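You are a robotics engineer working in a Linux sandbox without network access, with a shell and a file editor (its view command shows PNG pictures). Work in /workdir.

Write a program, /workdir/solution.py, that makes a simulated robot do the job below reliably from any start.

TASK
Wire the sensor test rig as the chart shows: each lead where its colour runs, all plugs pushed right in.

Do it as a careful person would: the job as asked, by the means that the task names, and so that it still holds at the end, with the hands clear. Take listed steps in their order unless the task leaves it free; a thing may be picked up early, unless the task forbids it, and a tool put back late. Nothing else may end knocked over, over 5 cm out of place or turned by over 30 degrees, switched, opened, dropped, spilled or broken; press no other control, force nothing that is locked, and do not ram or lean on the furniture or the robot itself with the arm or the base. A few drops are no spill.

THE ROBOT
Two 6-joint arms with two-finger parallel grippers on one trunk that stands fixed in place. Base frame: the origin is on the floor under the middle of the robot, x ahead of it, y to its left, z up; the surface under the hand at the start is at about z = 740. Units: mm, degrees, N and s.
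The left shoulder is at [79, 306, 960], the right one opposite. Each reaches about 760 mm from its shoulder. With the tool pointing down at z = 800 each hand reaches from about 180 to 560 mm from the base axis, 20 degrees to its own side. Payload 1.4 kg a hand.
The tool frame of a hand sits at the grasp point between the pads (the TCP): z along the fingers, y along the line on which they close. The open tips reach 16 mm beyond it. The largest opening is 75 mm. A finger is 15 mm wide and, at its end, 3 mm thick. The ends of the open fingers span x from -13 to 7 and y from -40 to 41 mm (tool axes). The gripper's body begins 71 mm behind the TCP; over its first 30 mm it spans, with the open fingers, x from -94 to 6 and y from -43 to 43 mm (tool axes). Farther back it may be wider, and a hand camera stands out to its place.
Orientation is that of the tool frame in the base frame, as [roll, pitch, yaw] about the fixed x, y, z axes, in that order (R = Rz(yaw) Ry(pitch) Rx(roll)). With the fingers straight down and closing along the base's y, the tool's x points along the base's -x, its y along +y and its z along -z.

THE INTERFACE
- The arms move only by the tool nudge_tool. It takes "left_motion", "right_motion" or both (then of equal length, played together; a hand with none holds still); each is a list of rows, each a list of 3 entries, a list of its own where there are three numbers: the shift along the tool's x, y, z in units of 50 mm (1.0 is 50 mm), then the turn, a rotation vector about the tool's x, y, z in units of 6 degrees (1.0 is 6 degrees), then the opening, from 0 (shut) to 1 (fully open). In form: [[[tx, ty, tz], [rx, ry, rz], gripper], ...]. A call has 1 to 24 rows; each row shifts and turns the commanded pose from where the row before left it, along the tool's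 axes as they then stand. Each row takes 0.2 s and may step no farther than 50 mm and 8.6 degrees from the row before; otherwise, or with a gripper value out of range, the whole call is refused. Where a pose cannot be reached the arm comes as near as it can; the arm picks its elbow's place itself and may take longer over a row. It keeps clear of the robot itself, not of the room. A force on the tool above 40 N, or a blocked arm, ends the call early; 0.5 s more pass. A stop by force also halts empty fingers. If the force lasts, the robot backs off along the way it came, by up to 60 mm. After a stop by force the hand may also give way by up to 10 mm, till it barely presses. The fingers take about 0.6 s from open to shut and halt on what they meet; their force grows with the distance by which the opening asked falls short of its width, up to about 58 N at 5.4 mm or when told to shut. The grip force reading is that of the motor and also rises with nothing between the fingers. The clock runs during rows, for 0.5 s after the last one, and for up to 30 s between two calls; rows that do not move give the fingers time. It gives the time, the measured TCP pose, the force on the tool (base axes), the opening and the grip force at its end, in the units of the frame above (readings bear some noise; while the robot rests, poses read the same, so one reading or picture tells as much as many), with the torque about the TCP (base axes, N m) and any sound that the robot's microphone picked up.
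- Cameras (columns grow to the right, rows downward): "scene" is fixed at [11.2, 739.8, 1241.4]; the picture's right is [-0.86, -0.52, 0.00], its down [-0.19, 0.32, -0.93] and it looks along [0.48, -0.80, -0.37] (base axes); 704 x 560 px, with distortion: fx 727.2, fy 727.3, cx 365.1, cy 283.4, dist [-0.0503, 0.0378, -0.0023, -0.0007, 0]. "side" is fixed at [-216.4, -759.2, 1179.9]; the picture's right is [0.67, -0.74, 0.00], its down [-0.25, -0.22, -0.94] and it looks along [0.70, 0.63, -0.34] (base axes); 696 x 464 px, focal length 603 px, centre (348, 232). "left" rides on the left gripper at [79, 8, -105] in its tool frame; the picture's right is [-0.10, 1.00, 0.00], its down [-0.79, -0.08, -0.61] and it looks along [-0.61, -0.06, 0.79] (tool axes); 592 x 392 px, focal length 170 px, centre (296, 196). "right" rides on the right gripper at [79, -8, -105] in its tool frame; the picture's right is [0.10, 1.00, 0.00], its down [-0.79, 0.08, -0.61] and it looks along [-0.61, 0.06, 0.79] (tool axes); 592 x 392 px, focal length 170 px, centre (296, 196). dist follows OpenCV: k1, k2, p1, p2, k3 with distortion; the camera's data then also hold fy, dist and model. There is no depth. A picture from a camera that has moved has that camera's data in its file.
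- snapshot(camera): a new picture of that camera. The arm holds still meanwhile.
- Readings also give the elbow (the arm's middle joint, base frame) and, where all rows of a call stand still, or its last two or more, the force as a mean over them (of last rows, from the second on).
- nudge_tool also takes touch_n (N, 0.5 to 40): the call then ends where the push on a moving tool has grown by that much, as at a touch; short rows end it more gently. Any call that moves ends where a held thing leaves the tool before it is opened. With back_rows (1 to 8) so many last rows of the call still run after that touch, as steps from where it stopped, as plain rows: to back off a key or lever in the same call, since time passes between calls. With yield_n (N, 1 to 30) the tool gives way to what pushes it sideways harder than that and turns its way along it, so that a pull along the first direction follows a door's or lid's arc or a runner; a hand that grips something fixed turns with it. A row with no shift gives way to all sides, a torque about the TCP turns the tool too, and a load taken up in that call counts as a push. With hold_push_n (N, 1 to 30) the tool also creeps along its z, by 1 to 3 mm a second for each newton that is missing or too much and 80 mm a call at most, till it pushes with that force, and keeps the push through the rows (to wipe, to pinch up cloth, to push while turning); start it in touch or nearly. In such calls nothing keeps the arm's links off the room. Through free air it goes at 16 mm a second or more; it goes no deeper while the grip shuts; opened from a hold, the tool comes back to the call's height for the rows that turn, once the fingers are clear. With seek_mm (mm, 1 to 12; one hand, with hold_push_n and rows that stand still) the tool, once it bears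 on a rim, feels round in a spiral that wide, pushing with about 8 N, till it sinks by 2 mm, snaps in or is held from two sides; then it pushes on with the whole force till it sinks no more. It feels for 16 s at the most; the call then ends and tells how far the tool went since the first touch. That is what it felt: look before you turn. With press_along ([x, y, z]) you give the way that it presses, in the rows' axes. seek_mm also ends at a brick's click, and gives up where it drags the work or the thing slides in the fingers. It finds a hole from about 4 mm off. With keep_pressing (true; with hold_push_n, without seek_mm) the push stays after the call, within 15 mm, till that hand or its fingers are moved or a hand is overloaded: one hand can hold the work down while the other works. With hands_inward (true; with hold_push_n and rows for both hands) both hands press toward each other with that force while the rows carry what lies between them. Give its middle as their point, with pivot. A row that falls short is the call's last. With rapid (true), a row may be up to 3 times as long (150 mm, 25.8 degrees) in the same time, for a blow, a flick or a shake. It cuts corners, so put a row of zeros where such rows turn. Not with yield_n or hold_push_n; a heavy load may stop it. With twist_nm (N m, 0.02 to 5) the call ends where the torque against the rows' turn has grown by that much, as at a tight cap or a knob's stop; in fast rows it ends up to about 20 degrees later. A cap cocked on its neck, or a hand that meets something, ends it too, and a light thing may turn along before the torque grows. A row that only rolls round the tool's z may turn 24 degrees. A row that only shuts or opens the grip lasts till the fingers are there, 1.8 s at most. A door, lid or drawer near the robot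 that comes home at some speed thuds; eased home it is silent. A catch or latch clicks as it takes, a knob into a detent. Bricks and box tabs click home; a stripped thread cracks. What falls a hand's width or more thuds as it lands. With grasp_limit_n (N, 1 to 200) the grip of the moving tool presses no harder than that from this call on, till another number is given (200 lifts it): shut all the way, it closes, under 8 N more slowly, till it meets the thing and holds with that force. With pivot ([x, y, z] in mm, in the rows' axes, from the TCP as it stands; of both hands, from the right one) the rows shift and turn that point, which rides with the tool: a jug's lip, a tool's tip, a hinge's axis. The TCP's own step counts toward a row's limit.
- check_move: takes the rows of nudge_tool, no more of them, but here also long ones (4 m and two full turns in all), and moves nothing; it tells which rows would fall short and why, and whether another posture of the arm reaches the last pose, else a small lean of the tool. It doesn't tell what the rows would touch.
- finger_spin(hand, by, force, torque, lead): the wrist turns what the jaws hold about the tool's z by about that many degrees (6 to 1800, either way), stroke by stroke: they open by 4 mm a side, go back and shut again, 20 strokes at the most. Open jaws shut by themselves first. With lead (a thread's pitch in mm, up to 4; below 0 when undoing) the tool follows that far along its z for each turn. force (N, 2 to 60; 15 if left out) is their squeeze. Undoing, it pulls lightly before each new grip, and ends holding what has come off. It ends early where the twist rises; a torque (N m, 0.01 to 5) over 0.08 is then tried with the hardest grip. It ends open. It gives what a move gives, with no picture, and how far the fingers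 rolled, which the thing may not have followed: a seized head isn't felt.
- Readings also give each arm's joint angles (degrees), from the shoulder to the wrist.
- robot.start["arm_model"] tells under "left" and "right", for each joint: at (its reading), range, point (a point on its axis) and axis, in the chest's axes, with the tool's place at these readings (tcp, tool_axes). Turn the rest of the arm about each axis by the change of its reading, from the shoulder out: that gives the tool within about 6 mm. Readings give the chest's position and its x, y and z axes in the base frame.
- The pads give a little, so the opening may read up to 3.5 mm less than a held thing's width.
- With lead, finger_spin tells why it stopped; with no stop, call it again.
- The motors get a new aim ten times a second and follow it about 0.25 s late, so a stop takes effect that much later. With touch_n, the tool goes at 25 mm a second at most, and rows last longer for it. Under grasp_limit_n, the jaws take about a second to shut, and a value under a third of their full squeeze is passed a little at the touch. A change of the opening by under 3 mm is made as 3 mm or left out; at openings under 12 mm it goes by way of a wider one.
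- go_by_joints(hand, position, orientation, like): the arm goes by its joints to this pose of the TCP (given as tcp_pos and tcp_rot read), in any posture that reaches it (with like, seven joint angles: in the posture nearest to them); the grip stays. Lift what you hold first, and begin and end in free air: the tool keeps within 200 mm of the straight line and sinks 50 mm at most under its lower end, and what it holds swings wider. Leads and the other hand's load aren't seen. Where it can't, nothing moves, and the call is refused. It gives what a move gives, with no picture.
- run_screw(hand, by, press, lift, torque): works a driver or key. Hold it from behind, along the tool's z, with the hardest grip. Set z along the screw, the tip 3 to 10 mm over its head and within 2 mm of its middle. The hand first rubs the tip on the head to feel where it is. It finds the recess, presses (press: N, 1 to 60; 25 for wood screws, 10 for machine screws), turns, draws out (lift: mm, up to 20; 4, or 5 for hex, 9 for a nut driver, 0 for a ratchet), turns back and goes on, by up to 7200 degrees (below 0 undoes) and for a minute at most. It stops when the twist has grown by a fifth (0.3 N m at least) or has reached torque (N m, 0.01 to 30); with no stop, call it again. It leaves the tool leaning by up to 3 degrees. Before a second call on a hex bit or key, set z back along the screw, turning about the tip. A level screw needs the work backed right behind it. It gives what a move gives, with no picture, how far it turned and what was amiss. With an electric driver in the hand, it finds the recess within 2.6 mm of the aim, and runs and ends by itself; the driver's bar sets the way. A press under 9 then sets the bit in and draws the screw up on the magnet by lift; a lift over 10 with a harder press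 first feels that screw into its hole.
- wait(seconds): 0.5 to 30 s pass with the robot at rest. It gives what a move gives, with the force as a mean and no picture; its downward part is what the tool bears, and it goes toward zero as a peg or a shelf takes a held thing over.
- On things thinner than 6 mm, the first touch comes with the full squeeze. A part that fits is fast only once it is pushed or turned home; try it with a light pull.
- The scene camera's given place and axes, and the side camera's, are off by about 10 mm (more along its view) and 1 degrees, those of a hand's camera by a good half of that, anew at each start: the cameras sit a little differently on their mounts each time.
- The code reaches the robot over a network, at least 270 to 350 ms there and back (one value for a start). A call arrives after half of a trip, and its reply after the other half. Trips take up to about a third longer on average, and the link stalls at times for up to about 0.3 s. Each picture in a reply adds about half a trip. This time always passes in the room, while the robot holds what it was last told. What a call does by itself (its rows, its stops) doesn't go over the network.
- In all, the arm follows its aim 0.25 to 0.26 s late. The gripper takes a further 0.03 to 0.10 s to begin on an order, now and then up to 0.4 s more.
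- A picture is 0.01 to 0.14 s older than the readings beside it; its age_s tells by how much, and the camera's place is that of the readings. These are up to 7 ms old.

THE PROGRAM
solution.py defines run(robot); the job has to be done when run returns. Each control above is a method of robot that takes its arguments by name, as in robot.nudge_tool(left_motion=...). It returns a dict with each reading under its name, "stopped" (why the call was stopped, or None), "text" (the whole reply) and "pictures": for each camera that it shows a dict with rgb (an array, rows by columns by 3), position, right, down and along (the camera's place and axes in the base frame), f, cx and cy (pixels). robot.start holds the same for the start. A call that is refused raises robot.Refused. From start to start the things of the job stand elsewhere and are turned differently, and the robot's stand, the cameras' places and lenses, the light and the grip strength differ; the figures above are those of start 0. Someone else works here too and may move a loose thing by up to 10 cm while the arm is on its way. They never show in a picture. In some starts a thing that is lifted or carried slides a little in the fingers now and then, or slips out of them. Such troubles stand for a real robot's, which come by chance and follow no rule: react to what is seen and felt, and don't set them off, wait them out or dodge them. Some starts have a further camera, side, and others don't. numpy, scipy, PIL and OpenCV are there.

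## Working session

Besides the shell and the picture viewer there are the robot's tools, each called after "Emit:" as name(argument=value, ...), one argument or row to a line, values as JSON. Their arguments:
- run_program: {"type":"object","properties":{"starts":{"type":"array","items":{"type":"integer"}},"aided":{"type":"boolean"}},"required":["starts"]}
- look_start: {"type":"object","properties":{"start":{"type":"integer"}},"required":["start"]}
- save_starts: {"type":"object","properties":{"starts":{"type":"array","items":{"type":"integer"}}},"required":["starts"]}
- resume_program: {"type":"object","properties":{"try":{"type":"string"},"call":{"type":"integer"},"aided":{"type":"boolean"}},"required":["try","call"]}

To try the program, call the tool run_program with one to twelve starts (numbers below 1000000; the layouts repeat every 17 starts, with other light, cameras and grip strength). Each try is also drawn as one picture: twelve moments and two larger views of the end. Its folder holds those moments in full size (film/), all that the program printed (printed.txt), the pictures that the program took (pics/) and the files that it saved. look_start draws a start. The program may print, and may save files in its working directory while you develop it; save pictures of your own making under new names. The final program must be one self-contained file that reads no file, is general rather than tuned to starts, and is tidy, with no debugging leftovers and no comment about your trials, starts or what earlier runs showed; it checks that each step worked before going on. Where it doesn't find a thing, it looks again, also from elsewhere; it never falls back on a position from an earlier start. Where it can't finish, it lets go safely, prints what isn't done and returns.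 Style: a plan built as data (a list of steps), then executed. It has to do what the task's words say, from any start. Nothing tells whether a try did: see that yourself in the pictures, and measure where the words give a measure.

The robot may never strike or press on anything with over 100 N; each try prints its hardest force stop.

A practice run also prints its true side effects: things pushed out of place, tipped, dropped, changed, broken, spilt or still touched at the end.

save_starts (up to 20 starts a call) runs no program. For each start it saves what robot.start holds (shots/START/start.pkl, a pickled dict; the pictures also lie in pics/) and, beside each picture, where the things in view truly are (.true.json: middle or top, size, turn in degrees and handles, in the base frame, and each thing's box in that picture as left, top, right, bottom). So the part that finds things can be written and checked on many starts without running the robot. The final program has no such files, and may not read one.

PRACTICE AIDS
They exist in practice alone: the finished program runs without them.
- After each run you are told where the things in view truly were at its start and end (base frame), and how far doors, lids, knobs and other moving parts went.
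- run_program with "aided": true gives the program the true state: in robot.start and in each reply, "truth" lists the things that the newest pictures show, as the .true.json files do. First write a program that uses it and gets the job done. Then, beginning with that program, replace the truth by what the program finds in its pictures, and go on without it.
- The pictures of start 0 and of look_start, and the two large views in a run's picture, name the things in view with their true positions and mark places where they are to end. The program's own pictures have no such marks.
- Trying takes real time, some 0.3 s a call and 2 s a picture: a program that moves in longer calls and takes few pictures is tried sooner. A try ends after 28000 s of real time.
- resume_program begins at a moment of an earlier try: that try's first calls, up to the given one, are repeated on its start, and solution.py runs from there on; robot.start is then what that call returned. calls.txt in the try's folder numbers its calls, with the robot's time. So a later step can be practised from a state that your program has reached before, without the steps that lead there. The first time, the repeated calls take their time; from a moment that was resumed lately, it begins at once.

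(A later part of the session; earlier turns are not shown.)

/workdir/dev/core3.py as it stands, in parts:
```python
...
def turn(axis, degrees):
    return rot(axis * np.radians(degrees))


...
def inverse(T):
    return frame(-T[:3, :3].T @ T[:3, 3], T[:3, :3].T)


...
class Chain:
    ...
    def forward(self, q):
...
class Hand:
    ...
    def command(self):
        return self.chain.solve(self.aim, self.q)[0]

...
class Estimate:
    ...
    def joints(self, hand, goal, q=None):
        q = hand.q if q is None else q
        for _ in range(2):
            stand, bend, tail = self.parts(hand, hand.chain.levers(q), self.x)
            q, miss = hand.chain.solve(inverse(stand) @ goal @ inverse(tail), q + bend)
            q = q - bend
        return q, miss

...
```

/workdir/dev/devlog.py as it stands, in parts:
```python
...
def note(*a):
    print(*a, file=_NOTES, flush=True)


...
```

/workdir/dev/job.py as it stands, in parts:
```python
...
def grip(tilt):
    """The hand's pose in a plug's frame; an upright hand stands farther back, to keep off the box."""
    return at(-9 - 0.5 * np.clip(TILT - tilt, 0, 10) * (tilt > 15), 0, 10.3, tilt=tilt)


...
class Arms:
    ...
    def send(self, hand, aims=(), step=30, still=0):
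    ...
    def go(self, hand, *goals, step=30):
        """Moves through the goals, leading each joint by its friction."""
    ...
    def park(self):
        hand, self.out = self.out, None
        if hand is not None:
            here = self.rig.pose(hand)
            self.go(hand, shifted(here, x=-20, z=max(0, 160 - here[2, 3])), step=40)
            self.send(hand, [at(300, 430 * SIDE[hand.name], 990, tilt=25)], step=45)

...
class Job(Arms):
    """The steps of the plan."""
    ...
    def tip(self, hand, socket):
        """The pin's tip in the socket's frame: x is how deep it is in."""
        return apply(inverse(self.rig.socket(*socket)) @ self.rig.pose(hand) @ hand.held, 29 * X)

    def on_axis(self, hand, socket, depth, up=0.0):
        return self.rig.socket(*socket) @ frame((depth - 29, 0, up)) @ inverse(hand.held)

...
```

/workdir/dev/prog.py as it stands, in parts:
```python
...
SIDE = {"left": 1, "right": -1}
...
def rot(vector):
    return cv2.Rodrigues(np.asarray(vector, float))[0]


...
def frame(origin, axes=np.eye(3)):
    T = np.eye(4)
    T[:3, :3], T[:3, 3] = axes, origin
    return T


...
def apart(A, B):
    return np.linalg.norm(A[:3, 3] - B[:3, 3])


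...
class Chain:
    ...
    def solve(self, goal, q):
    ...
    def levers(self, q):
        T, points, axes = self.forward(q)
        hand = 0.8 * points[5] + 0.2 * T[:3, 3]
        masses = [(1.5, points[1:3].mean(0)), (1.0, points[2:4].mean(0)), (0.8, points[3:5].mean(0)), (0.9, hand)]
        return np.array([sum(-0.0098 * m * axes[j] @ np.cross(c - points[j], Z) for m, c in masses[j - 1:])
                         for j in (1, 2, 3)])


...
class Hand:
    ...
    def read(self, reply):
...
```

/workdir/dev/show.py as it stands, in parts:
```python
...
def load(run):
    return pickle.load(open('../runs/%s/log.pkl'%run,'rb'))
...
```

View /workdir/pics/z.png

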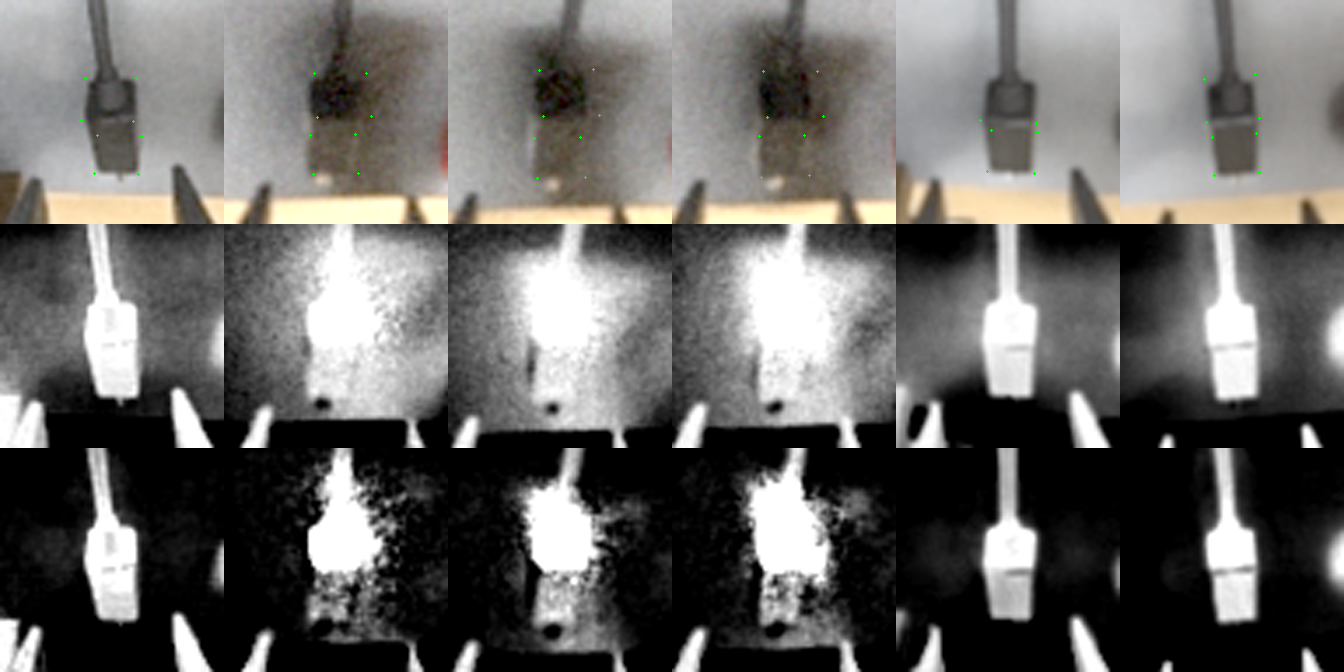

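```bash
cd /workdir/dev && cat > lagfit.py <<'E'
import pickle,sys,re
from prog import *
np.set_printoptions(suppress=True,precision=2,linewidth=200)
def rows_of(run):
    L=pickle.load(open('../runs/%s/log.pkl'%run,'rb'))
    H={n:Hand(n,L[0][2]) for n in SIDE};out={n:[] for n in SIDE};C={n:H[n].q.copy() for n in SIDE};S={n:H[n].q.copy() for n in SIDE};D={n:np.zeros(6) for n in SIDE}
    for i,(name,kw,r) in enumerate(L):
        if name!='nudge_tool': continue
        k=[k for k in kw if 'motion' in k][0]; n=k.split('_')[0];h=H[n];q0=h.q.copy();c=C[n];path=[c]
        for sh,sp,g in kw[k]:
            h.aim=h.aim@frame(np.array(sh)*50,rot(np.radians(np.array(sp)*6)));c=h.chain.solve(h.aim,c)[0];path.append(c)
        for e in H.values(): e.read(r)
        if r['stopped']: h.aim=h.read_pose;C[n]=h.q.copy();continue
        C[n]=c;path=np.array(path)
        # length of last monotonic run
        run_=np.zeros(6)
        for j in range(6):
            d=np.diff(path[:,j]);d=d[np.abs(d)>1e-3]
            if len(d):
                s=np.sign(d[-1]);m=len(d)
                while m and np.sign(d[m-1])==s: m-=1
                run_[j]=d[m:].sum()
        if apart(h.aim,h.read_pose)<25: out[n].append(dict(i=i,lag=c-h.q,run=run_,dq=h.q-q0,lev=h.chain.levers(h.q),q=h.q,last=path[-1]-path[-2],w=h.width))
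    return out
if __name__=='__main__':
  for run in sys.argv[1:]:
    for n,R in rows_of(run).items():
        print(run,n,len(R))
        for j in range(6):
            U=[r for r in R if abs(r['run'][j])>2 and abs(r['dq'][j])>0.3]
            lev=np.array([r['lev'][j-1] if 1<=j<=3 else 0 for r in U]);s=np.sign([r['run'][j] for r in U]);y=np.array([r['lag'][j] for r in U]);v=np.array([r['last'][j] for r in U])
            A=np.c_[np.ones(len(U)),lev,s,s*np.abs(lev),v];c=np.linalg.lstsq(A,y,rcond=None)[0]
            print('  j%d n%d'%(j,len(U)),'const,lev,fric,fric*lev,speed',c,'rms %.2f'%np.std(y-A@c),'lev %.1f..%.1f'%(lev.min(),lev.max()))
E
python3 lagfit.py 008_start2 008_start1
```

```text
008_start2 left 199
  j0 n35 const,lev,fric,fric*lev,speed [ 0.   -0.    0.3   0.   -0.01] rms 0.49 lev 0.0..0.0
  j1 n69 const,lev,fric,fric*lev,speed [ 1.07 -0.11  0.91 -0.01 -0.02] rms 0.66 lev 3.9..13.9
  j2 n62 const,lev,fric,fric*lev,speed [ 0.4  -0.07  0.69  0.02 -0.07] rms 0.80 lev 4.3..6.1
  j3 n78 const,lev,fric,fric*lev,speed [-0.08  1.21  0.75 -0.03 -0.05] rms 1.15 lev 0.2..0.9
  j4 n38 const,lev,fric,fric*lev,speed [-0.65  0.   -0.29  0.    0.23] rms 1.14 lev 0.0..0.0
  j5 n33 const,lev,fric,fric*lev,speed [-0.21 -0.    0.36  0.    0.03] rms 0.45 lev 0.0..0.0
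008_start2 right 82
  j0 n18 const,lev,fric,fric*lev,speed [ 0.14  0.    0.22  0.   -0.02] rms 0.36 lev 0.0..0.0
  j1 n38 const,lev,fric,fric*lev,speed [ 0.29 -0.    0.75  0.    0.02] rms 0.56 lev 4.0..9.9
  j2 n31 const,lev,fric,fric*lev,speed [-2.54  0.45 -0.41  0.19  0.08] rms 0.42 lev 4.4..6.1
  j3 n40 const,lev,fric,fric*lev,speed [ 0.96 -0.45  0.66 -0.18 -0.02] rms 0.64 lev 0.5..0.9
  j4 n14 const,lev,fric,fric*lev,speed [-0.13 -0.   -0.06  0.    0.09] rms 0.74 lev 0.0..0.0
  j5 n16 const,lev,fric,fric*lev,speed [-0.09 -0.    0.61  0.   -0.05] rms 0.19 lev 0.0..0.0
008_start1 left 122
  j0 n75 const,lev,fric,fric*lev,speed [ 0.13 -0.    0.19  0.    0.04] rms 0.31 lev 0.0..0.0
  j1 n81 const,lev,fric,fric*lev,speed [ 0.9  -0.17  0.91 -0.01  0.01] rms 0.46 lev 4.0..14.1
  j2 n87 const,lev,fric,fric*lev,speed [-1.02  0.18 -0.36  0.23 -0.08] rms 0.62 lev 5.0..6.1
  j3 n73 const,lev,fric,fric*lev,speed [ 0.36 -0.34  0.42  0.27 -0.07] rms 0.43 lev 0.4..0.9
  j4 n57 const,lev,fric,fric*lev,speed [-0.08  0.   -0.16  0.    0.29] rms 0.51 lev 0.0..0.0
  j5 n70 const,lev,fric,fric*lev,speed [-0.05 -0.    0.26  0.    0.04] rms 0.24 lev 0.0..0.0
008_start1 right 230
  j0 n86 const,lev,fric,fric*lev,speed [ 0.15 -0.    0.09  0.   -0.02] rms 0.36 lev 0.0..0.0
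  j1 n131 const,lev,fric,fric*lev,speed [ 1.13 -0.08  0.58  0.02  0.01] rms 0.55 lev 3.9..13.8
  j2 n128 const,lev,fric,fric*lev,speed [ 2.88 -0.52 -2.11  0.5   0.02] rms 0.66 lev 4.2..6.2
  j3 n143 const,lev,fric,fric*lev,speed [ 1.26 -0.29  2.   -1.78 -0.07] rms 1.07 lev 0.3..0.9
  j4 n60 const,lev,fric,fric*lev,speed [-0.43 -0.    0.94  0.   -0.15] rms 1.20 lev 0.0..0.0
  j5 n76 const,lev,fric,fric*lev,speed [ 0.48 -0.    0.18  0.    0.04] rms 0.58 lev 0.0..0.0
```

```bash
cd /workdir/dev && python3 - <<'E'
from lagfit import *
R=rows_of('008_start2')
for n,lo,hi in (('left',59,70),('right',134,142),('left',341,349)):
    for r in R[n]:
        if lo<=r['i']<=hi: print(r['i'],'lag',r['lag'],'run',r['run'],'dq',r['dq'])
    print()
E
```

```text
59 lag [ 0.2  -0.32  1.29 -0.65  0.42  0.38] run [ 60.09  64.24 -94.9   48.33  25.07  56.65] dq [ 59.67  34.44 -68.6   48.02  24.61  56.28]
61 lag [-0.38  0.21  1.36 -0.9   0.24 -0.38] run [-1.73  3.4   3.68 -7.46  0.09 -1.67] dq [-1.15  2.86  3.61 -7.21  0.28 -0.91]
63 lag [-0.52  0.2   0.16 -0.22 -0.48 -0.83] run [-0.43  0.87 -2.34  1.39 -1.07 -0.48] dq [-0.28  0.88 -1.15  0.71 -0.36 -0.03]
64 lag [-0.41 -0.14  0.81 -0.38 -0.35 -0.65] run [-0.29  0.2  -0.79  0.12 -0.12 -0.61] dq [-0.4   0.54 -1.43  0.27 -0.25 -0.79]
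65 lag [-0.24 -1.41  1.24 -0.9   0.48  0.09] run [ 0.02 -1.29  1.27 -0.86  0.85  0.73] dq [-0.15 -0.03  0.84 -0.34  0.02 -0.  ]
66 lag [ 0.18 -1.33  0.79 -0.8   0.47 -0.01] run [ 0.77 -0.05 -1.57  1.06  0.07 -0.02] dq [ 0.35 -0.13 -1.12  0.96  0.09  0.08]
67 lag [ 0.15 -1.35  0.78 -0.92  0.33 -0.48] run [ 0.06 -0.03  1.26 -1.39  0.07 -0.67] dq [ 0.09 -0.01  1.27 -1.28  0.21 -0.2 ]
68 lag [-0.27 -0.96 -0.81  0.16 -0.54  0.04] run [-0.73 -0.02 -1.72  1.38 -0.87  0.75] dq [-0.3  -0.42 -0.13  0.3  -0.    0.23]
69 lag [-0.48  0.15  0.78 -1.4  -0.39 -0.39] run [-0.22  1.79 -1.36  0.58 -0.18 -0.9 ] dq [-0.    0.69 -2.94  2.13 -0.32 -0.47]
70 lag [-1.26  0.7   0.97 -2.56  0.82 -0.2 ] run [-1.01  0.71  1.41 -2.81  0.81 -0.12] dq [-0.23  0.15  1.23 -1.65 -0.4  -0.31]

134 lag [ 0.39  0.72 -0.9   1.14 -1.25  0.52] run [ 53.5   30.9  -34.68  12.44  24.77  47.65] dq [52.09  0.15 -7.09 15.61 24.78 45.66]
136 lag [ 0.2   0.46  0.23 -0.04 -1.86  0.11] run [-2.33  6.55  1.64 -8.98 -2.55 -1.55] dq [-2.14  6.8   0.51 -7.79 -1.94 -1.14]
138 lag [ 0.23 -0.62 -0.36  0.29 -1.81  0.24] run [ 0.01 -1.17 -1.   -0.26 -0.   -0.02] dq [-0.02 -0.09 -0.41 -0.59 -0.06 -0.15]
139 lag [ 0.14  0.47 -0.45  1.38 -1.59  0.2 ] run [-0.15  1.19 -0.03  1.16 -0.01 -0.05] dq [-0.07  0.1   0.06  0.07 -0.23 -0.01]
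140 lag [-0.    0.57 -0.54  1.29 -1.18 -0.05] run [-0.2   0.19 -0.2   0.39  0.92 -0.16] dq [-0.06  0.09 -0.11  0.47  0.52  0.09]
141 lag [-0.03  0.47 -0.75  0.98 -2.13 -0.35] run [-0.49  0.42 -0.67  0.   -1.11 -0.52] dq [-0.46  0.52 -0.47  0.32 -0.16 -0.21]
142 lag [-0.12  0.11 -0.77 -1.08 -1.05  0.08] run [-0.62  0.08 -1.05 -1.31  0.1  -0.96] dq [-0.53  0.44 -1.03  0.74 -0.98 -1.4 ]

341 lag [ 0.24  0.56 -0.91  2.85 -1.53  0.06] run [ 47.11  20.   -22.58   8.62  22.65  41.76] dq [44.15 -8.52  5.81  9.02 22.12 38.47]
343 lag [-0.01  0.55  0.81  0.89 -2.52 -0.14] run [-2.46  7.1   1.7  -9.7  -2.86 -1.36] dq [-2.21  7.12 -0.02 -7.74 -1.88 -1.15]
345 lag [ 0.08  0.4   1.27  0.63 -2.52  0.26] run [-0.07  0.32  0.45 -1.23 -0.48  0.8 ] dq [-0.16  0.47 -0.01 -0.97 -0.48  0.39]
346 lag [-0.    0.41  1.15  1.02 -2.54 -0.28] run [-0.07  0.04  0.15 -0.2  -0.07 -0.96] dq [ 0.02  0.04  0.27 -0.59 -0.05 -0.42]
347 lag [-0.08  0.54 -0.05  2.12 -2.58 -0.32] run [-0.17  0.13 -1.19  1.22 -0.06 -0.08] dq [-0.09  0.    0.01  0.11 -0.02 -0.04]
348 lag [ 0.14  0.48 -0.17  2.32 -2.22 -0.26] run [-0.41  0.51 -0.89  0.53 -0.18 -0.34] dq [-0.63  0.57 -0.77  0.33 -0.55 -0.4 ]
349 lag [ 0.01  0.38 -0.17 -0.07 -1.29 -0.13] run [-0.19  0.27 -1.29 -0.63  1.   -0.26] dq [-0.06  0.37 -1.29  1.76  0.07 -0.39]
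```

```bash
cd /workdir/dev && cat > exp1.py <<'E'

def run(robot):
    J = Job(robot)
    J.rig.x[:] = 0; J.rig.x[:3] = 460, -10, 751 + 90
    J.rig.x[0] -= 10
    f = lambda v: np.array2string(np.array(v), precision=2, suppress_small=True)
    for name, socket, roll in (("left", ("supply", "0V"), 0), ("left", ("cradle", "0V"), -20), ("right", ("cradle", "+3V"), 0)):
        hand = J.hands[name]
        hand.opening = 12
        hand.held = inverse(frame((0, 0, 0), turn(X, roll)) @ grip(31))
        J.out = hand
        J.go(hand, J.on_axis(hand, socket, -40, up=40), J.on_axis(hand, socket, -10), step=40)
        Q = lambda d: J.rig.joints(hand, J.on_axis(hand, socket, d))[0]
        move = lambda qs, step, still=0: J.send(hand, [hand.chain.forward(q)[0] for q in qs], step=step, still=still)
        way = np.sign(Q(5) - Q(-10))
        note(name, socket, "q", f(hand.q), "dq/15mm", f(Q(5) - Q(-10)))
        lag = hand.command() - hand.link
        for k in range(4):
            back = Q(-14) - 1.5 * way + lag
            move([back] + [back + (Q(-4) + lag - back) * t for t in (0, 0.3, 0.55, 0.75, 0.9, 1)], 30)
            note(" uni", f(J.tip(hand, socket) + 4 * X), "lag", f(hand.command() - hand.link))
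            lag = lag + Q(-4) - hand.link
        lag = lag - (Q(-4) - hand.link)
        for d in (0, 4):
            move([Q(d - 2) + lag, Q(d) + lag], 30)
            note(" feed", f(J.tip(hand, socket) - d * X), "lag", f(hand.command() - hand.link))
        for k in range(2):
            back = Q(-9) - 1.5 * way + lag
            move([back] + [back + (Q(1) + lag - back) * t for t in (0, 0.3, 0.55, 0.75, 0.9, 1)], 30)
            note(" thru", f(J.tip(hand, socket) - X), "lag", f(hand.command() - hand.link))
        for k in range(3):
            move([Q(-4) + lag + way * a for a in (2, 2, -1.6, -1.6, 1.2, 1.2, -0.9, -0.9, 0.6, 0.6, -0.3, -0.3, 0)], 40)
            note(" dith", f(J.tip(hand, socket) + 4 * X), "lag", f(hand.command() - hand.link))
            lag = lag + Q(-4) - hand.link
        if roll == 0 and name == "left":
            c = hand.command()
            for s in [0.35] * 7 + [-0.35] * 9:
                c = c + s; q = hand.q
                move([c], 40)
                note(" stair", s, f(hand.q - q), "lag", f(c - hand.q))
        J.go(hand, J.on_axis(hand, socket, -40, up=60), step=40)
        if roll: J.park()
E
cat core3.py plugs.py job.py exp1.py devlog.py > ../solution.py
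```

```text
(no output)
```

Emit:
run_program(
  starts=[2,19],
  aided=true,
)

```text
start 2: the program ran to its end; ended at 101 s after 57 calls; force stops 0; side effects: none; picture: runs/009_start2/film.png
truly, at the start (base frame, mm): red test lead middle [332.0, 345.0, 754.0]; red test plug middle [477.0, 365.0, 757.0], turned 90.0 degrees; red test plug middle [477.0, 325.0, 757.0], turned 90.0 degrees; black test lead middle [332.0, 265.0, 754.0]; black test plug middle [477.0, 285.0, 757.0], turned 90.0 degrees; black test plug middle [477.0, 245.0, 757.0], turned 90.0 degrees; yellow test lead middle [333.0, -285.0, 754.0]; yellow test plug middle [478.0, -265.0, 757.0], turned 90.0 degrees; yellow test plug middle [478.0, -305.0, 757.0], turned 90.0 degrees; blue test lead middle [332.0, -365.0, 754.0]; blue test plug middle [478.0, -345.0, 757.0], turned 90.0 degrees; blue test plug middle [478.0, -385.0, 757.0], turned 90.0 degrees; sensor cradle middle [460.0, -155.0, 800.0], turned -90.0 degrees; current meter middle [460.0, -10.0, 793.0], turned -90.0 degrees; grey parts board middle [365.0, -10.0, 768.0], turned -90.0 degrees; bench supply middle [460.0, 135.0, 793.0], turned -90.0 degrees
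truly, at the end (base frame, mm): red test lead middle [332.0, 345.0, 754.0]; red test plug middle [477.0, 365.0, 757.0], turned 90.0 degrees; red test plug middle [477.0, 325.0, 757.0], turned 90.0 degrees; black test lead middle [332.0, 265.0, 754.0]; black test plug middle [477.0, 285.0, 757.0], turned 90.0 degrees; black test plug middle [477.0, 245.0, 757.0], turned 90.0 degrees; yellow test lead middle [333.0, -285.0, 754.0]; yellow test plug middle [478.0, -265.0, 757.0], turned 90.0 degrees; yellow test plug middle [478.0, -305.0, 757.0], turned 90.0 degrees; blue test lead middle [332.0, -365.0, 754.0]; blue test plug middle [478.0, -345.0, 757.0], turned 90.0 degrees; blue test plug middle [478.0, -385.0, 757.0], turned 90.0 degrees; sensor cradle middle [460.0, -155.0, 800.0], turned -90.0 degrees; grey parts board middle [365.0, -10.0, 768.0], turned -90.0 degrees; current meter middle [460.0, -10.0, 793.0], turned -90.0 degrees; bench supply middle [460.0, 135.0, 793.0], turned -90.0 degrees

start 19: the program ran to its end; ended at 114 s after 57 calls; force stops 0; side effects: none; picture: runs/009_start19/film.png
truly, at the start (base frame, mm): red test lead middle [332.0, 345.0, 754.0]; red test plug middle [477.0, 365.0, 757.0], turned 90.0 degrees; red test plug middle [477.0, 325.0, 757.0], turned 90.0 degrees; black test lead middle [332.0, 265.0, 754.0]; black test plug middle [477.0, 285.0, 757.0], turned 90.0 degrees; black test plug middle [477.0, 245.0, 757.0], turned 90.0 degrees; yellow test lead middle [333.0, -285.0, 754.0]; yellow test plug middle [478.0, -265.0, 757.0], turned 90.0 degrees; yellow test plug middle [478.0, -305.0, 757.0], turned 90.0 degrees; blue test lead middle [332.0, -365.0, 754.0]; blue test plug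 middle [478.0, -345.0, 757.0], turned 90.0 degrees; blue test plug middle [478.0, -385.0, 757.0], turned 90.0 degrees; bench supply middle [460.0, 135.0, 793.0], turned -90.0 degrees; grey parts board middle [365.0, -10.0, 768.0], turned -90.0 degrees; current meter middle [460.0, -10.0, 793.0], turned -90.0 degrees; sensor cradle middle [460.0, -155.0, 800.0], turned -90.0 degrees
truly, at the end (base frame, mm): red test lead middle [332.0, 345.0, 754.0]; red test plug middle [477.0, 365.0, 757.0], turned 90.0 degrees; red test plug middle [477.0, 325.0, 757.0], turned 90.0 degrees; black test lead middle [332.0, 265.0, 754.0]; black test plug middle [477.0, 285.0, 757.0], turned 90.0 degrees; black test plug middle [477.0, 245.0, 757.0], turned 90.0 degrees; yellow test lead middle [333.0, -285.0, 754.0]; yellow test plug middle [478.0, -265.0, 757.0], turned 90.0 degrees; yellow test plug middle [478.0, -305.0, 757.0], turned 90.0 degrees; blue test lead middle [332.0, -365.0, 754.0]; blue test plug middle [478.0, -345.0, 757.0], turned 90.0 degrees; blue test plug middle [478.0, -385.0, 757.0], turned 90.0 degrees; sensor cradle middle [460.0, -155.0, 800.0], turned -90.0 degrees; grey parts board middle [365.0, -10.0, 768.0], turned -90.0 degrees; current meter middle [460.0, -10.0, 793.0], turned -90.0 degrees; bench supply middle [460.0, 135.0, 793.0], turned -90.0 degrees
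```

```bash
cd /workdir/runs; cat 009_start2/notes.txt | tr -s ' '; cut -d']' -f1 009_start19/notes.txt | tr -s ' ' | tr '\n' ';'
```

```text
left ('supply', '0V') q [ 34.28 3.08 126.19 24.33 106.68 30.39] dq/15mm [-1.57 2.56 -2.72 -0.25 -0.7 -1.46]
 uni [-4.15 2.6 -4.94] lag [-0.37 0.36 0.03 -0.92 -0.11 -0.37]
 uni [-1.96 1.89 -2.52] lag [-0.33 0.31 -0.35 -0.96 -0.17 -0.16]
 uni [0.72 0.01 0.79] lag [-0.29 0.32 -0.23 -1. -0.23 -0.37]
 uni [ 2.52 -1.57 1.74] lag [-0.25 0.34 -0.1 -0.48 -0.19 -0.54]
 feed [-0.56 -0.86 0.39] lag [-0.44 0.75 -0.83 -0.3 -0.21 -0.41]
 feed [ 0.09 -1.08 0.19] lag [-0.38 0.68 -0.87 -0.06 -0.15 -0.32]
 thru [ 0.23 0.84 -1.42] lag [-0.12 0.41 -0.79 -0.24 -0.13 -0.17]
 thru [ 2.58 -0.76 1.37] lag [-0.13 0.41 -0.3 -0.28 -0.13 -0.17]
 dith [ 5.92 -1.56 2.42] lag [ 0.07 -0.07 0.41 -0.33 -0.08 -0.08]
 dith [-0.46 0.03 -3.39] lag [ 0.04 -0.47 0.07 0.2 -0.1 -0.3 ]
 dith [-2. 0.8 1.91] lag [-0. 0.33 -0.4 0.09 -0.02 0.09]
 stair 0.35 [0.09 0.03 0.04 0.09 0.08 0.12] lag [ 0.33 0.72 -0.13 0.3 0.31 0.36]
 stair 0.35 [ 0.21 0.44 0.07 0.06 0.16 -0. ] lag [0.47 0.63 0.15 0.59 0.51 0.71]
 stair 0.35 [0.58 0.49 0.26 0.51 0.28 0.76] lag [0.24 0.49 0.24 0.44 0.57 0.3 ]
 stair 0.35 [0.42 0.26 0.46 0.63 0.42 0.39] lag [0.17 0.58 0.14 0.15 0.5 0.27]
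 stair 0.35 [0.16 0.22 0.23 0.09 0.07 0.38] lag [0.36 0.7 0.26 0.42 0.78 0.24]
 stair 0.35 [0.42 0.78 0.21 0.42 0.74 0.05] lag [0.29 0.27 0.39 0.35 0.39 0.54]
 stair 0.35 [0.2 0.08 0.53 0.16 0.01 0.55] lag [0.43 0.54 0.22 0.54 0.73 0.33]
 stair -0.35 [-0.08 0.03 -0. 0.21 0. -0.1 ] lag [ 0.17 0.17 -0.13 -0.02 0.38 0.09]
 stair -0.35 [-0.27 -0.09 0. -0.35 -0.08 -0.26] lag [ 0.09 -0.1 -0.49 -0.02 0.11 0. ]
 stair -0.35 [-0.01 -0.11 -0.06 -0.06 -0. 0.11] lag [-0.25 -0.34 -0.78 -0.31 -0.24 -0.46]
 stair -0.35 [-0.35 -0.13 -0.54 -0.25 -0.24 -0.73] lag [-0.25 -0.56 -0.58 -0.41 -0.35 -0.08]
 stair -0.35 [-0.32 -0.4 -0.83 -0.14 -0.47 -0.12] lag [-0.28 -0.52 -0.1 -0.62 -0.23 -0.31]
 stair -0.35 [-0.24 -0.36 -0.19 -0.41 -0.18 -0.47] lag [-0.4 -0.51 -0.26 -0.56 -0.39 -0.19]
 stair -0.35 [-0.16 -0.08 -0.33 -0.16 0.05 -0.03] lag [-0.59 -0.78 -0.28 -0.75 -0.79 -0.51]
 stair -0.35 [-0.77 -0.76 -0.41 -0.77 -0.84 -0.61] lag [-0.16 -0.37 -0.22 -0.33 -0.3 -0.25]
 stair -0.35 [-0.32 0.01 -0.23 -0.22 -0.36 -0.48] lag [-0.19 -0.74 -0.34 -0.46 -0.3 -0.12]
left ('cradle', '0V') q [ 57.36 20.16 95.41 35.15 108.99 57.32] dq/15mm [-1.55 1.76 -2.89 0.75 -0.84 -1.35]
 uni [-35.01 80.04 50.36] lag [ 1.22 36.31 -28.08 -15.01 -5.51 2.68]
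 uni [-35.08 79.98 50.37] lag [ 1.67 54.63 -42.69 -22.46 -8.29 3.81]
 uni [-33.5 75.03 49.96] lag [ 1.92 72.8 -57.79 -28.11 -11.21 4.25]
 uni [-33.52 74.97 49.8 ] lag [ 2.16 90.94 -72.88 -33.76 -14.14 4.67]
 feed [-37.12 74.34 49.96] lag [ 1.75 91.39 -73.68 -33.33 -14.36 4.32]
 feed [-40.93 74.81 49.26] lag [ 1.38 91.89 -74.66 -32.94 -14.58 4.48]
 thru [-42.92 69.12 48.26] lag [ 0.06 90.78 -73.45 -33.51 -16.53 1.5 ]
 thru [-42.92 69.06 48.25] lag [ 0.04 90.69 -73.3 -33.68 -16.6 1.44]
 dith [-44.59 68.71 40.66] lag [ 0.14 89.92 -73.26 -33.67 -15.55 2.11]
 dith [-43.44 65.82 38.04] lag [ -1.63 96.69 -74.42 -44.94 -19.72 0.21]
 dith [-80.82 113.59 14.52] lag [ -2.42 110.41 -84.22 -48.85 -19.11 2.51]
right ('cradle', '+3V') q [ 37.17 6.07 123.31 24.34 107.14 33.33] dq/15mm [-1.63 2.41 -2.68 -0.2 -0.71 -1.54]
 uni [-6.62 -1.26 -2.77] lag [-0.13 0.72 -0.44 -0.36 -0.15 -0.22]
 uni [-1.14 -0.61 -2.29] lag [-0.28 0.49 -0.66 -0.28 -0.41 -0.26]
 uni [0.86 2.15 1.39] lag [-0.42 0.48 -0.42 -0.19 -0.32 -0.22]
 uni [-0.78 -1.45 0.36] lag [-0.43 0.58 -0.35 -0.66 -0.56 -0.48]
 feed [-0.25 -1.23 1.22] lag [-0.48 0.6 -0.23 -0.72 -0.72 -0.66]
 feed [-1.87 -1.91 -0.65] lag [-0.56 0.56 -0.54 -0.68 -0.77 -0.72]
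 thru [-0.07 -1.65 0.32] lag [-0.24 0.46 -0.17 -0.74 -0.34 -0.27]
 thru [-0.5 -2.27 0.25] lag [-0.24 0.56 -0.31 -0.74 -0.42 -0.32]
 dith [ 4.21 -1.05 -0.79] lag [ 0.3 -0.22 0.27 -0.16 0.15 0.02]
 dith [-1.74 -0.12 -1.44] lag [ 0.22 -0.33 0.24 -0.46 0.28 -0.03]
 dith [0.45 1.47 1.84] lag [ 0.15 -0.04 0.19 -0.21 0.41 0.03]
left ('supply', '0V') q [ 34.04 2.8 126.63 24.15 106.63 30.26; uni [-4.03 3.07 -6.08; uni [-0.17 0.49 -0.71; uni [ 0.1 2.14 -0.03; uni [ 2.41 -1.52 2.08; feed [-0.72 -1.2 0.86; feed [-0.76 -1.86 0.39; thru [ 0.97 -0.62 0.86; thru [-0.21 -1.07 -0.25; dith [ 4.24 -2.28 0.02; dith [-0.93 -0.48 -0.32; dith [ 0.52 -0.65 1.56; stair 0.35 [ 0.19 0.13 0.02 -0.01 0.03 0.03; stair 0.35 [0.38 0.12 0.42 0.36 0.3 0.24; stair 0.35 [0.32 0.33 0.61 0.3 0.25 0.37; stair 0.35 [0.41 0.32 0.23 0.16 0.36 0.12; stair 0.35 [0.31 0.49 0.23 0.4 0.41 0.5 ; stair 0.35 [0.35 0.35 0.15 0.5 0.38 0.5 ; stair 0.35 [0.49 0.42 0.36 0.2 0.37 0.26; stair -0.35 [-0.32 0.01 -0.06 0.1 -0.09 -0.09; stair -0.35 [-0.05 0.01 -0.01 -0.02 -0.02 -0.05; stair -0.35 [-0.23 -0.1 -0.01 -0.35 -0.35 0.01; stair -0.35 [-0.53 -0.3 -0.2 -0.36 -0.33 -0.61; stair -0.35 [-0.39 -0.42 -0.29 -0.49 -0.53 -0.58; stair -0.35 [-0.17 -0.12 -0.64 -0.01 -0.08 -0.09; stair -0.35 [-0.57 -0.69 -0.05 -0.52 -0.67 -0.5 ; stair -0.35 [-0.11 -0.27 -0.51 -0.32 -0.03 -0.06; stair -0.35 [-0.31 -0.06 -0.51 -0.15 -0.2 -0.55;left ('cradle', '0V') q [ 58.6 36.95 82.06 27.78 106.99 59.88; uni [-4.08 -1.09 -5.61; uni [ 1.02 -0.94 -0.03; uni [ 0.74 2.65 -1.36; uni [1.76 0.05 1.94; feed [-0.83 -1.74 0.02; feed [-0.7 -1.86 0.09; thru [ 1.36 -0.45 -0.9 ; thru [ 1.43 -0.08 0.11; dith [ 2.61 1.12 -6.47; dith [-0.14 -0.14 0.95; dith [-0.65 -0.5 -0.77;right ('cradle', '+3V') q [ 37.06 5.71 123.89 24.98 108.19 32.81; uni [-4.35 -1.67 -4.12; uni [-1.09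 0.13 -0.74; uni [1.49 0.06 1.14; uni [ 0.76 -0.45 0.06; feed [-0.93 0.06 -0.53; feed [-0.62 -0.19 0.04; thru [ 0.21 -0.89 -0.54; thru [ 0.08 -0.63 -0.61; dith [ 1.93 -0.82 -1.85; dith [1.5 1.63 1.17; dith [0.56 1.57 1.04;
```

```bash
cd /workdir/dev && python3 - <<'E'
import pickle
for run in ('009_start2','009_start19'):
    L=pickle.load(open('../runs/%s/log.pkl'%run,'rb'))
    print(L[0][2]['right_tcp_pos'],L[0][2]['left_tcp_pos'])
    for i in (28,29,30,31,41,42,43):
        r=L[i][2];print(i,len(list(L[i][1].values())[0]),r['left_tcp_pos'],r['left_contact_force'],r['clock'],[l[:250] for l in r['text'].split('\n') if not l.startswith(('left_','right_','chest','clock','left joints','right joints'))])
print(list(r))
E
```

```text
[303.0, -138.8, 1004.4] [267.4, 461.8, 1002.6]
28 1 [360.7, 135.5, 886.6] [-0.8, -0.3, -1.9] 46.9 []
29 2 [325.6, 131.2, 952.3] [1.6, -0.8, -2.0] 48.1 []
30 11 [322.1, -73.8, 932.4] [-2.5, 7.7, -1.8] 50.3 ['left hand out of reach, approached as far as the arm can: row 7 (row 7: the arm would meet the other arm; short by 35.0 mm and 2.0 degrees)']
31 10 [322.1, -73.9, 932.4] [-2.5, 7.0, -1.7] 51.3 ['left hand out of reach, approached as far as the arm can: row 1 (row 1: the arm would meet the other arm; short by 24.0 mm and 2.0 degrees)']
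41 16 [278.1, -35.3, 896.2] [-2.9, 4.6, -1.4] 66.2 []
42 2 [269.2, -79.4, 903.9] [0.1, 3.2, -0.6] 67.5 []
43 5 [278.1, -105.0, 917.0] [-4.6, 11.7, -1.9] 68.7 ['left hand out of reach, approached as far as the arm can: row 2 (row 2: the arm would meet the other arm; short by 19.0 mm and 0.0 degrees)']
[260.6, -469.2, 1001.4] [255.6, 99.0, 1004.7]
28 1 [361.6, 135.0, 885.1] [-0.6, -1.3, -2.0] 45.5 []
29 2 [326.2, 132.6, 954.5] [1.1, 1.2, -3.1] 46.7 []
30 11 [350.4, -152.4, 888.2] [-1.5, 2.1, 1.8] 49.8 []
31 7 [355.1, -151.2, 875.8] [-1.4, 1.5, 0.1] 52.0 []
41 13 [356.1, -152.6, 880.6] [-2.3, 1.8, -1.3] 76.3 []
42 3 [319.3, -154.8, 949.0] [0.0, 2.2, -3.5] 77.7 []
43 3 [298.6, -153.2, 1000.5] [0.0, 1.4, -3.5] 79.2 []
['stopped', 'text', 'clock', 'left_tcp_pos', 'left_tcp_rot', 'left_contact_force', 'left_moment', 'left_gripper_width', 'left_grip_force', 'left_joint angles', 'left_elbow', 'right_tcp_pos', 'right_tcp_rot', 'right_contact_force', 'right_moment', 'right_gripper_width', 'right_grip_force', 'right_joint angles', 'right_elbow', "left joints allow a turn about the tool's z of", 'chest position', 'chest axes', 'truth', 'pictures']
```

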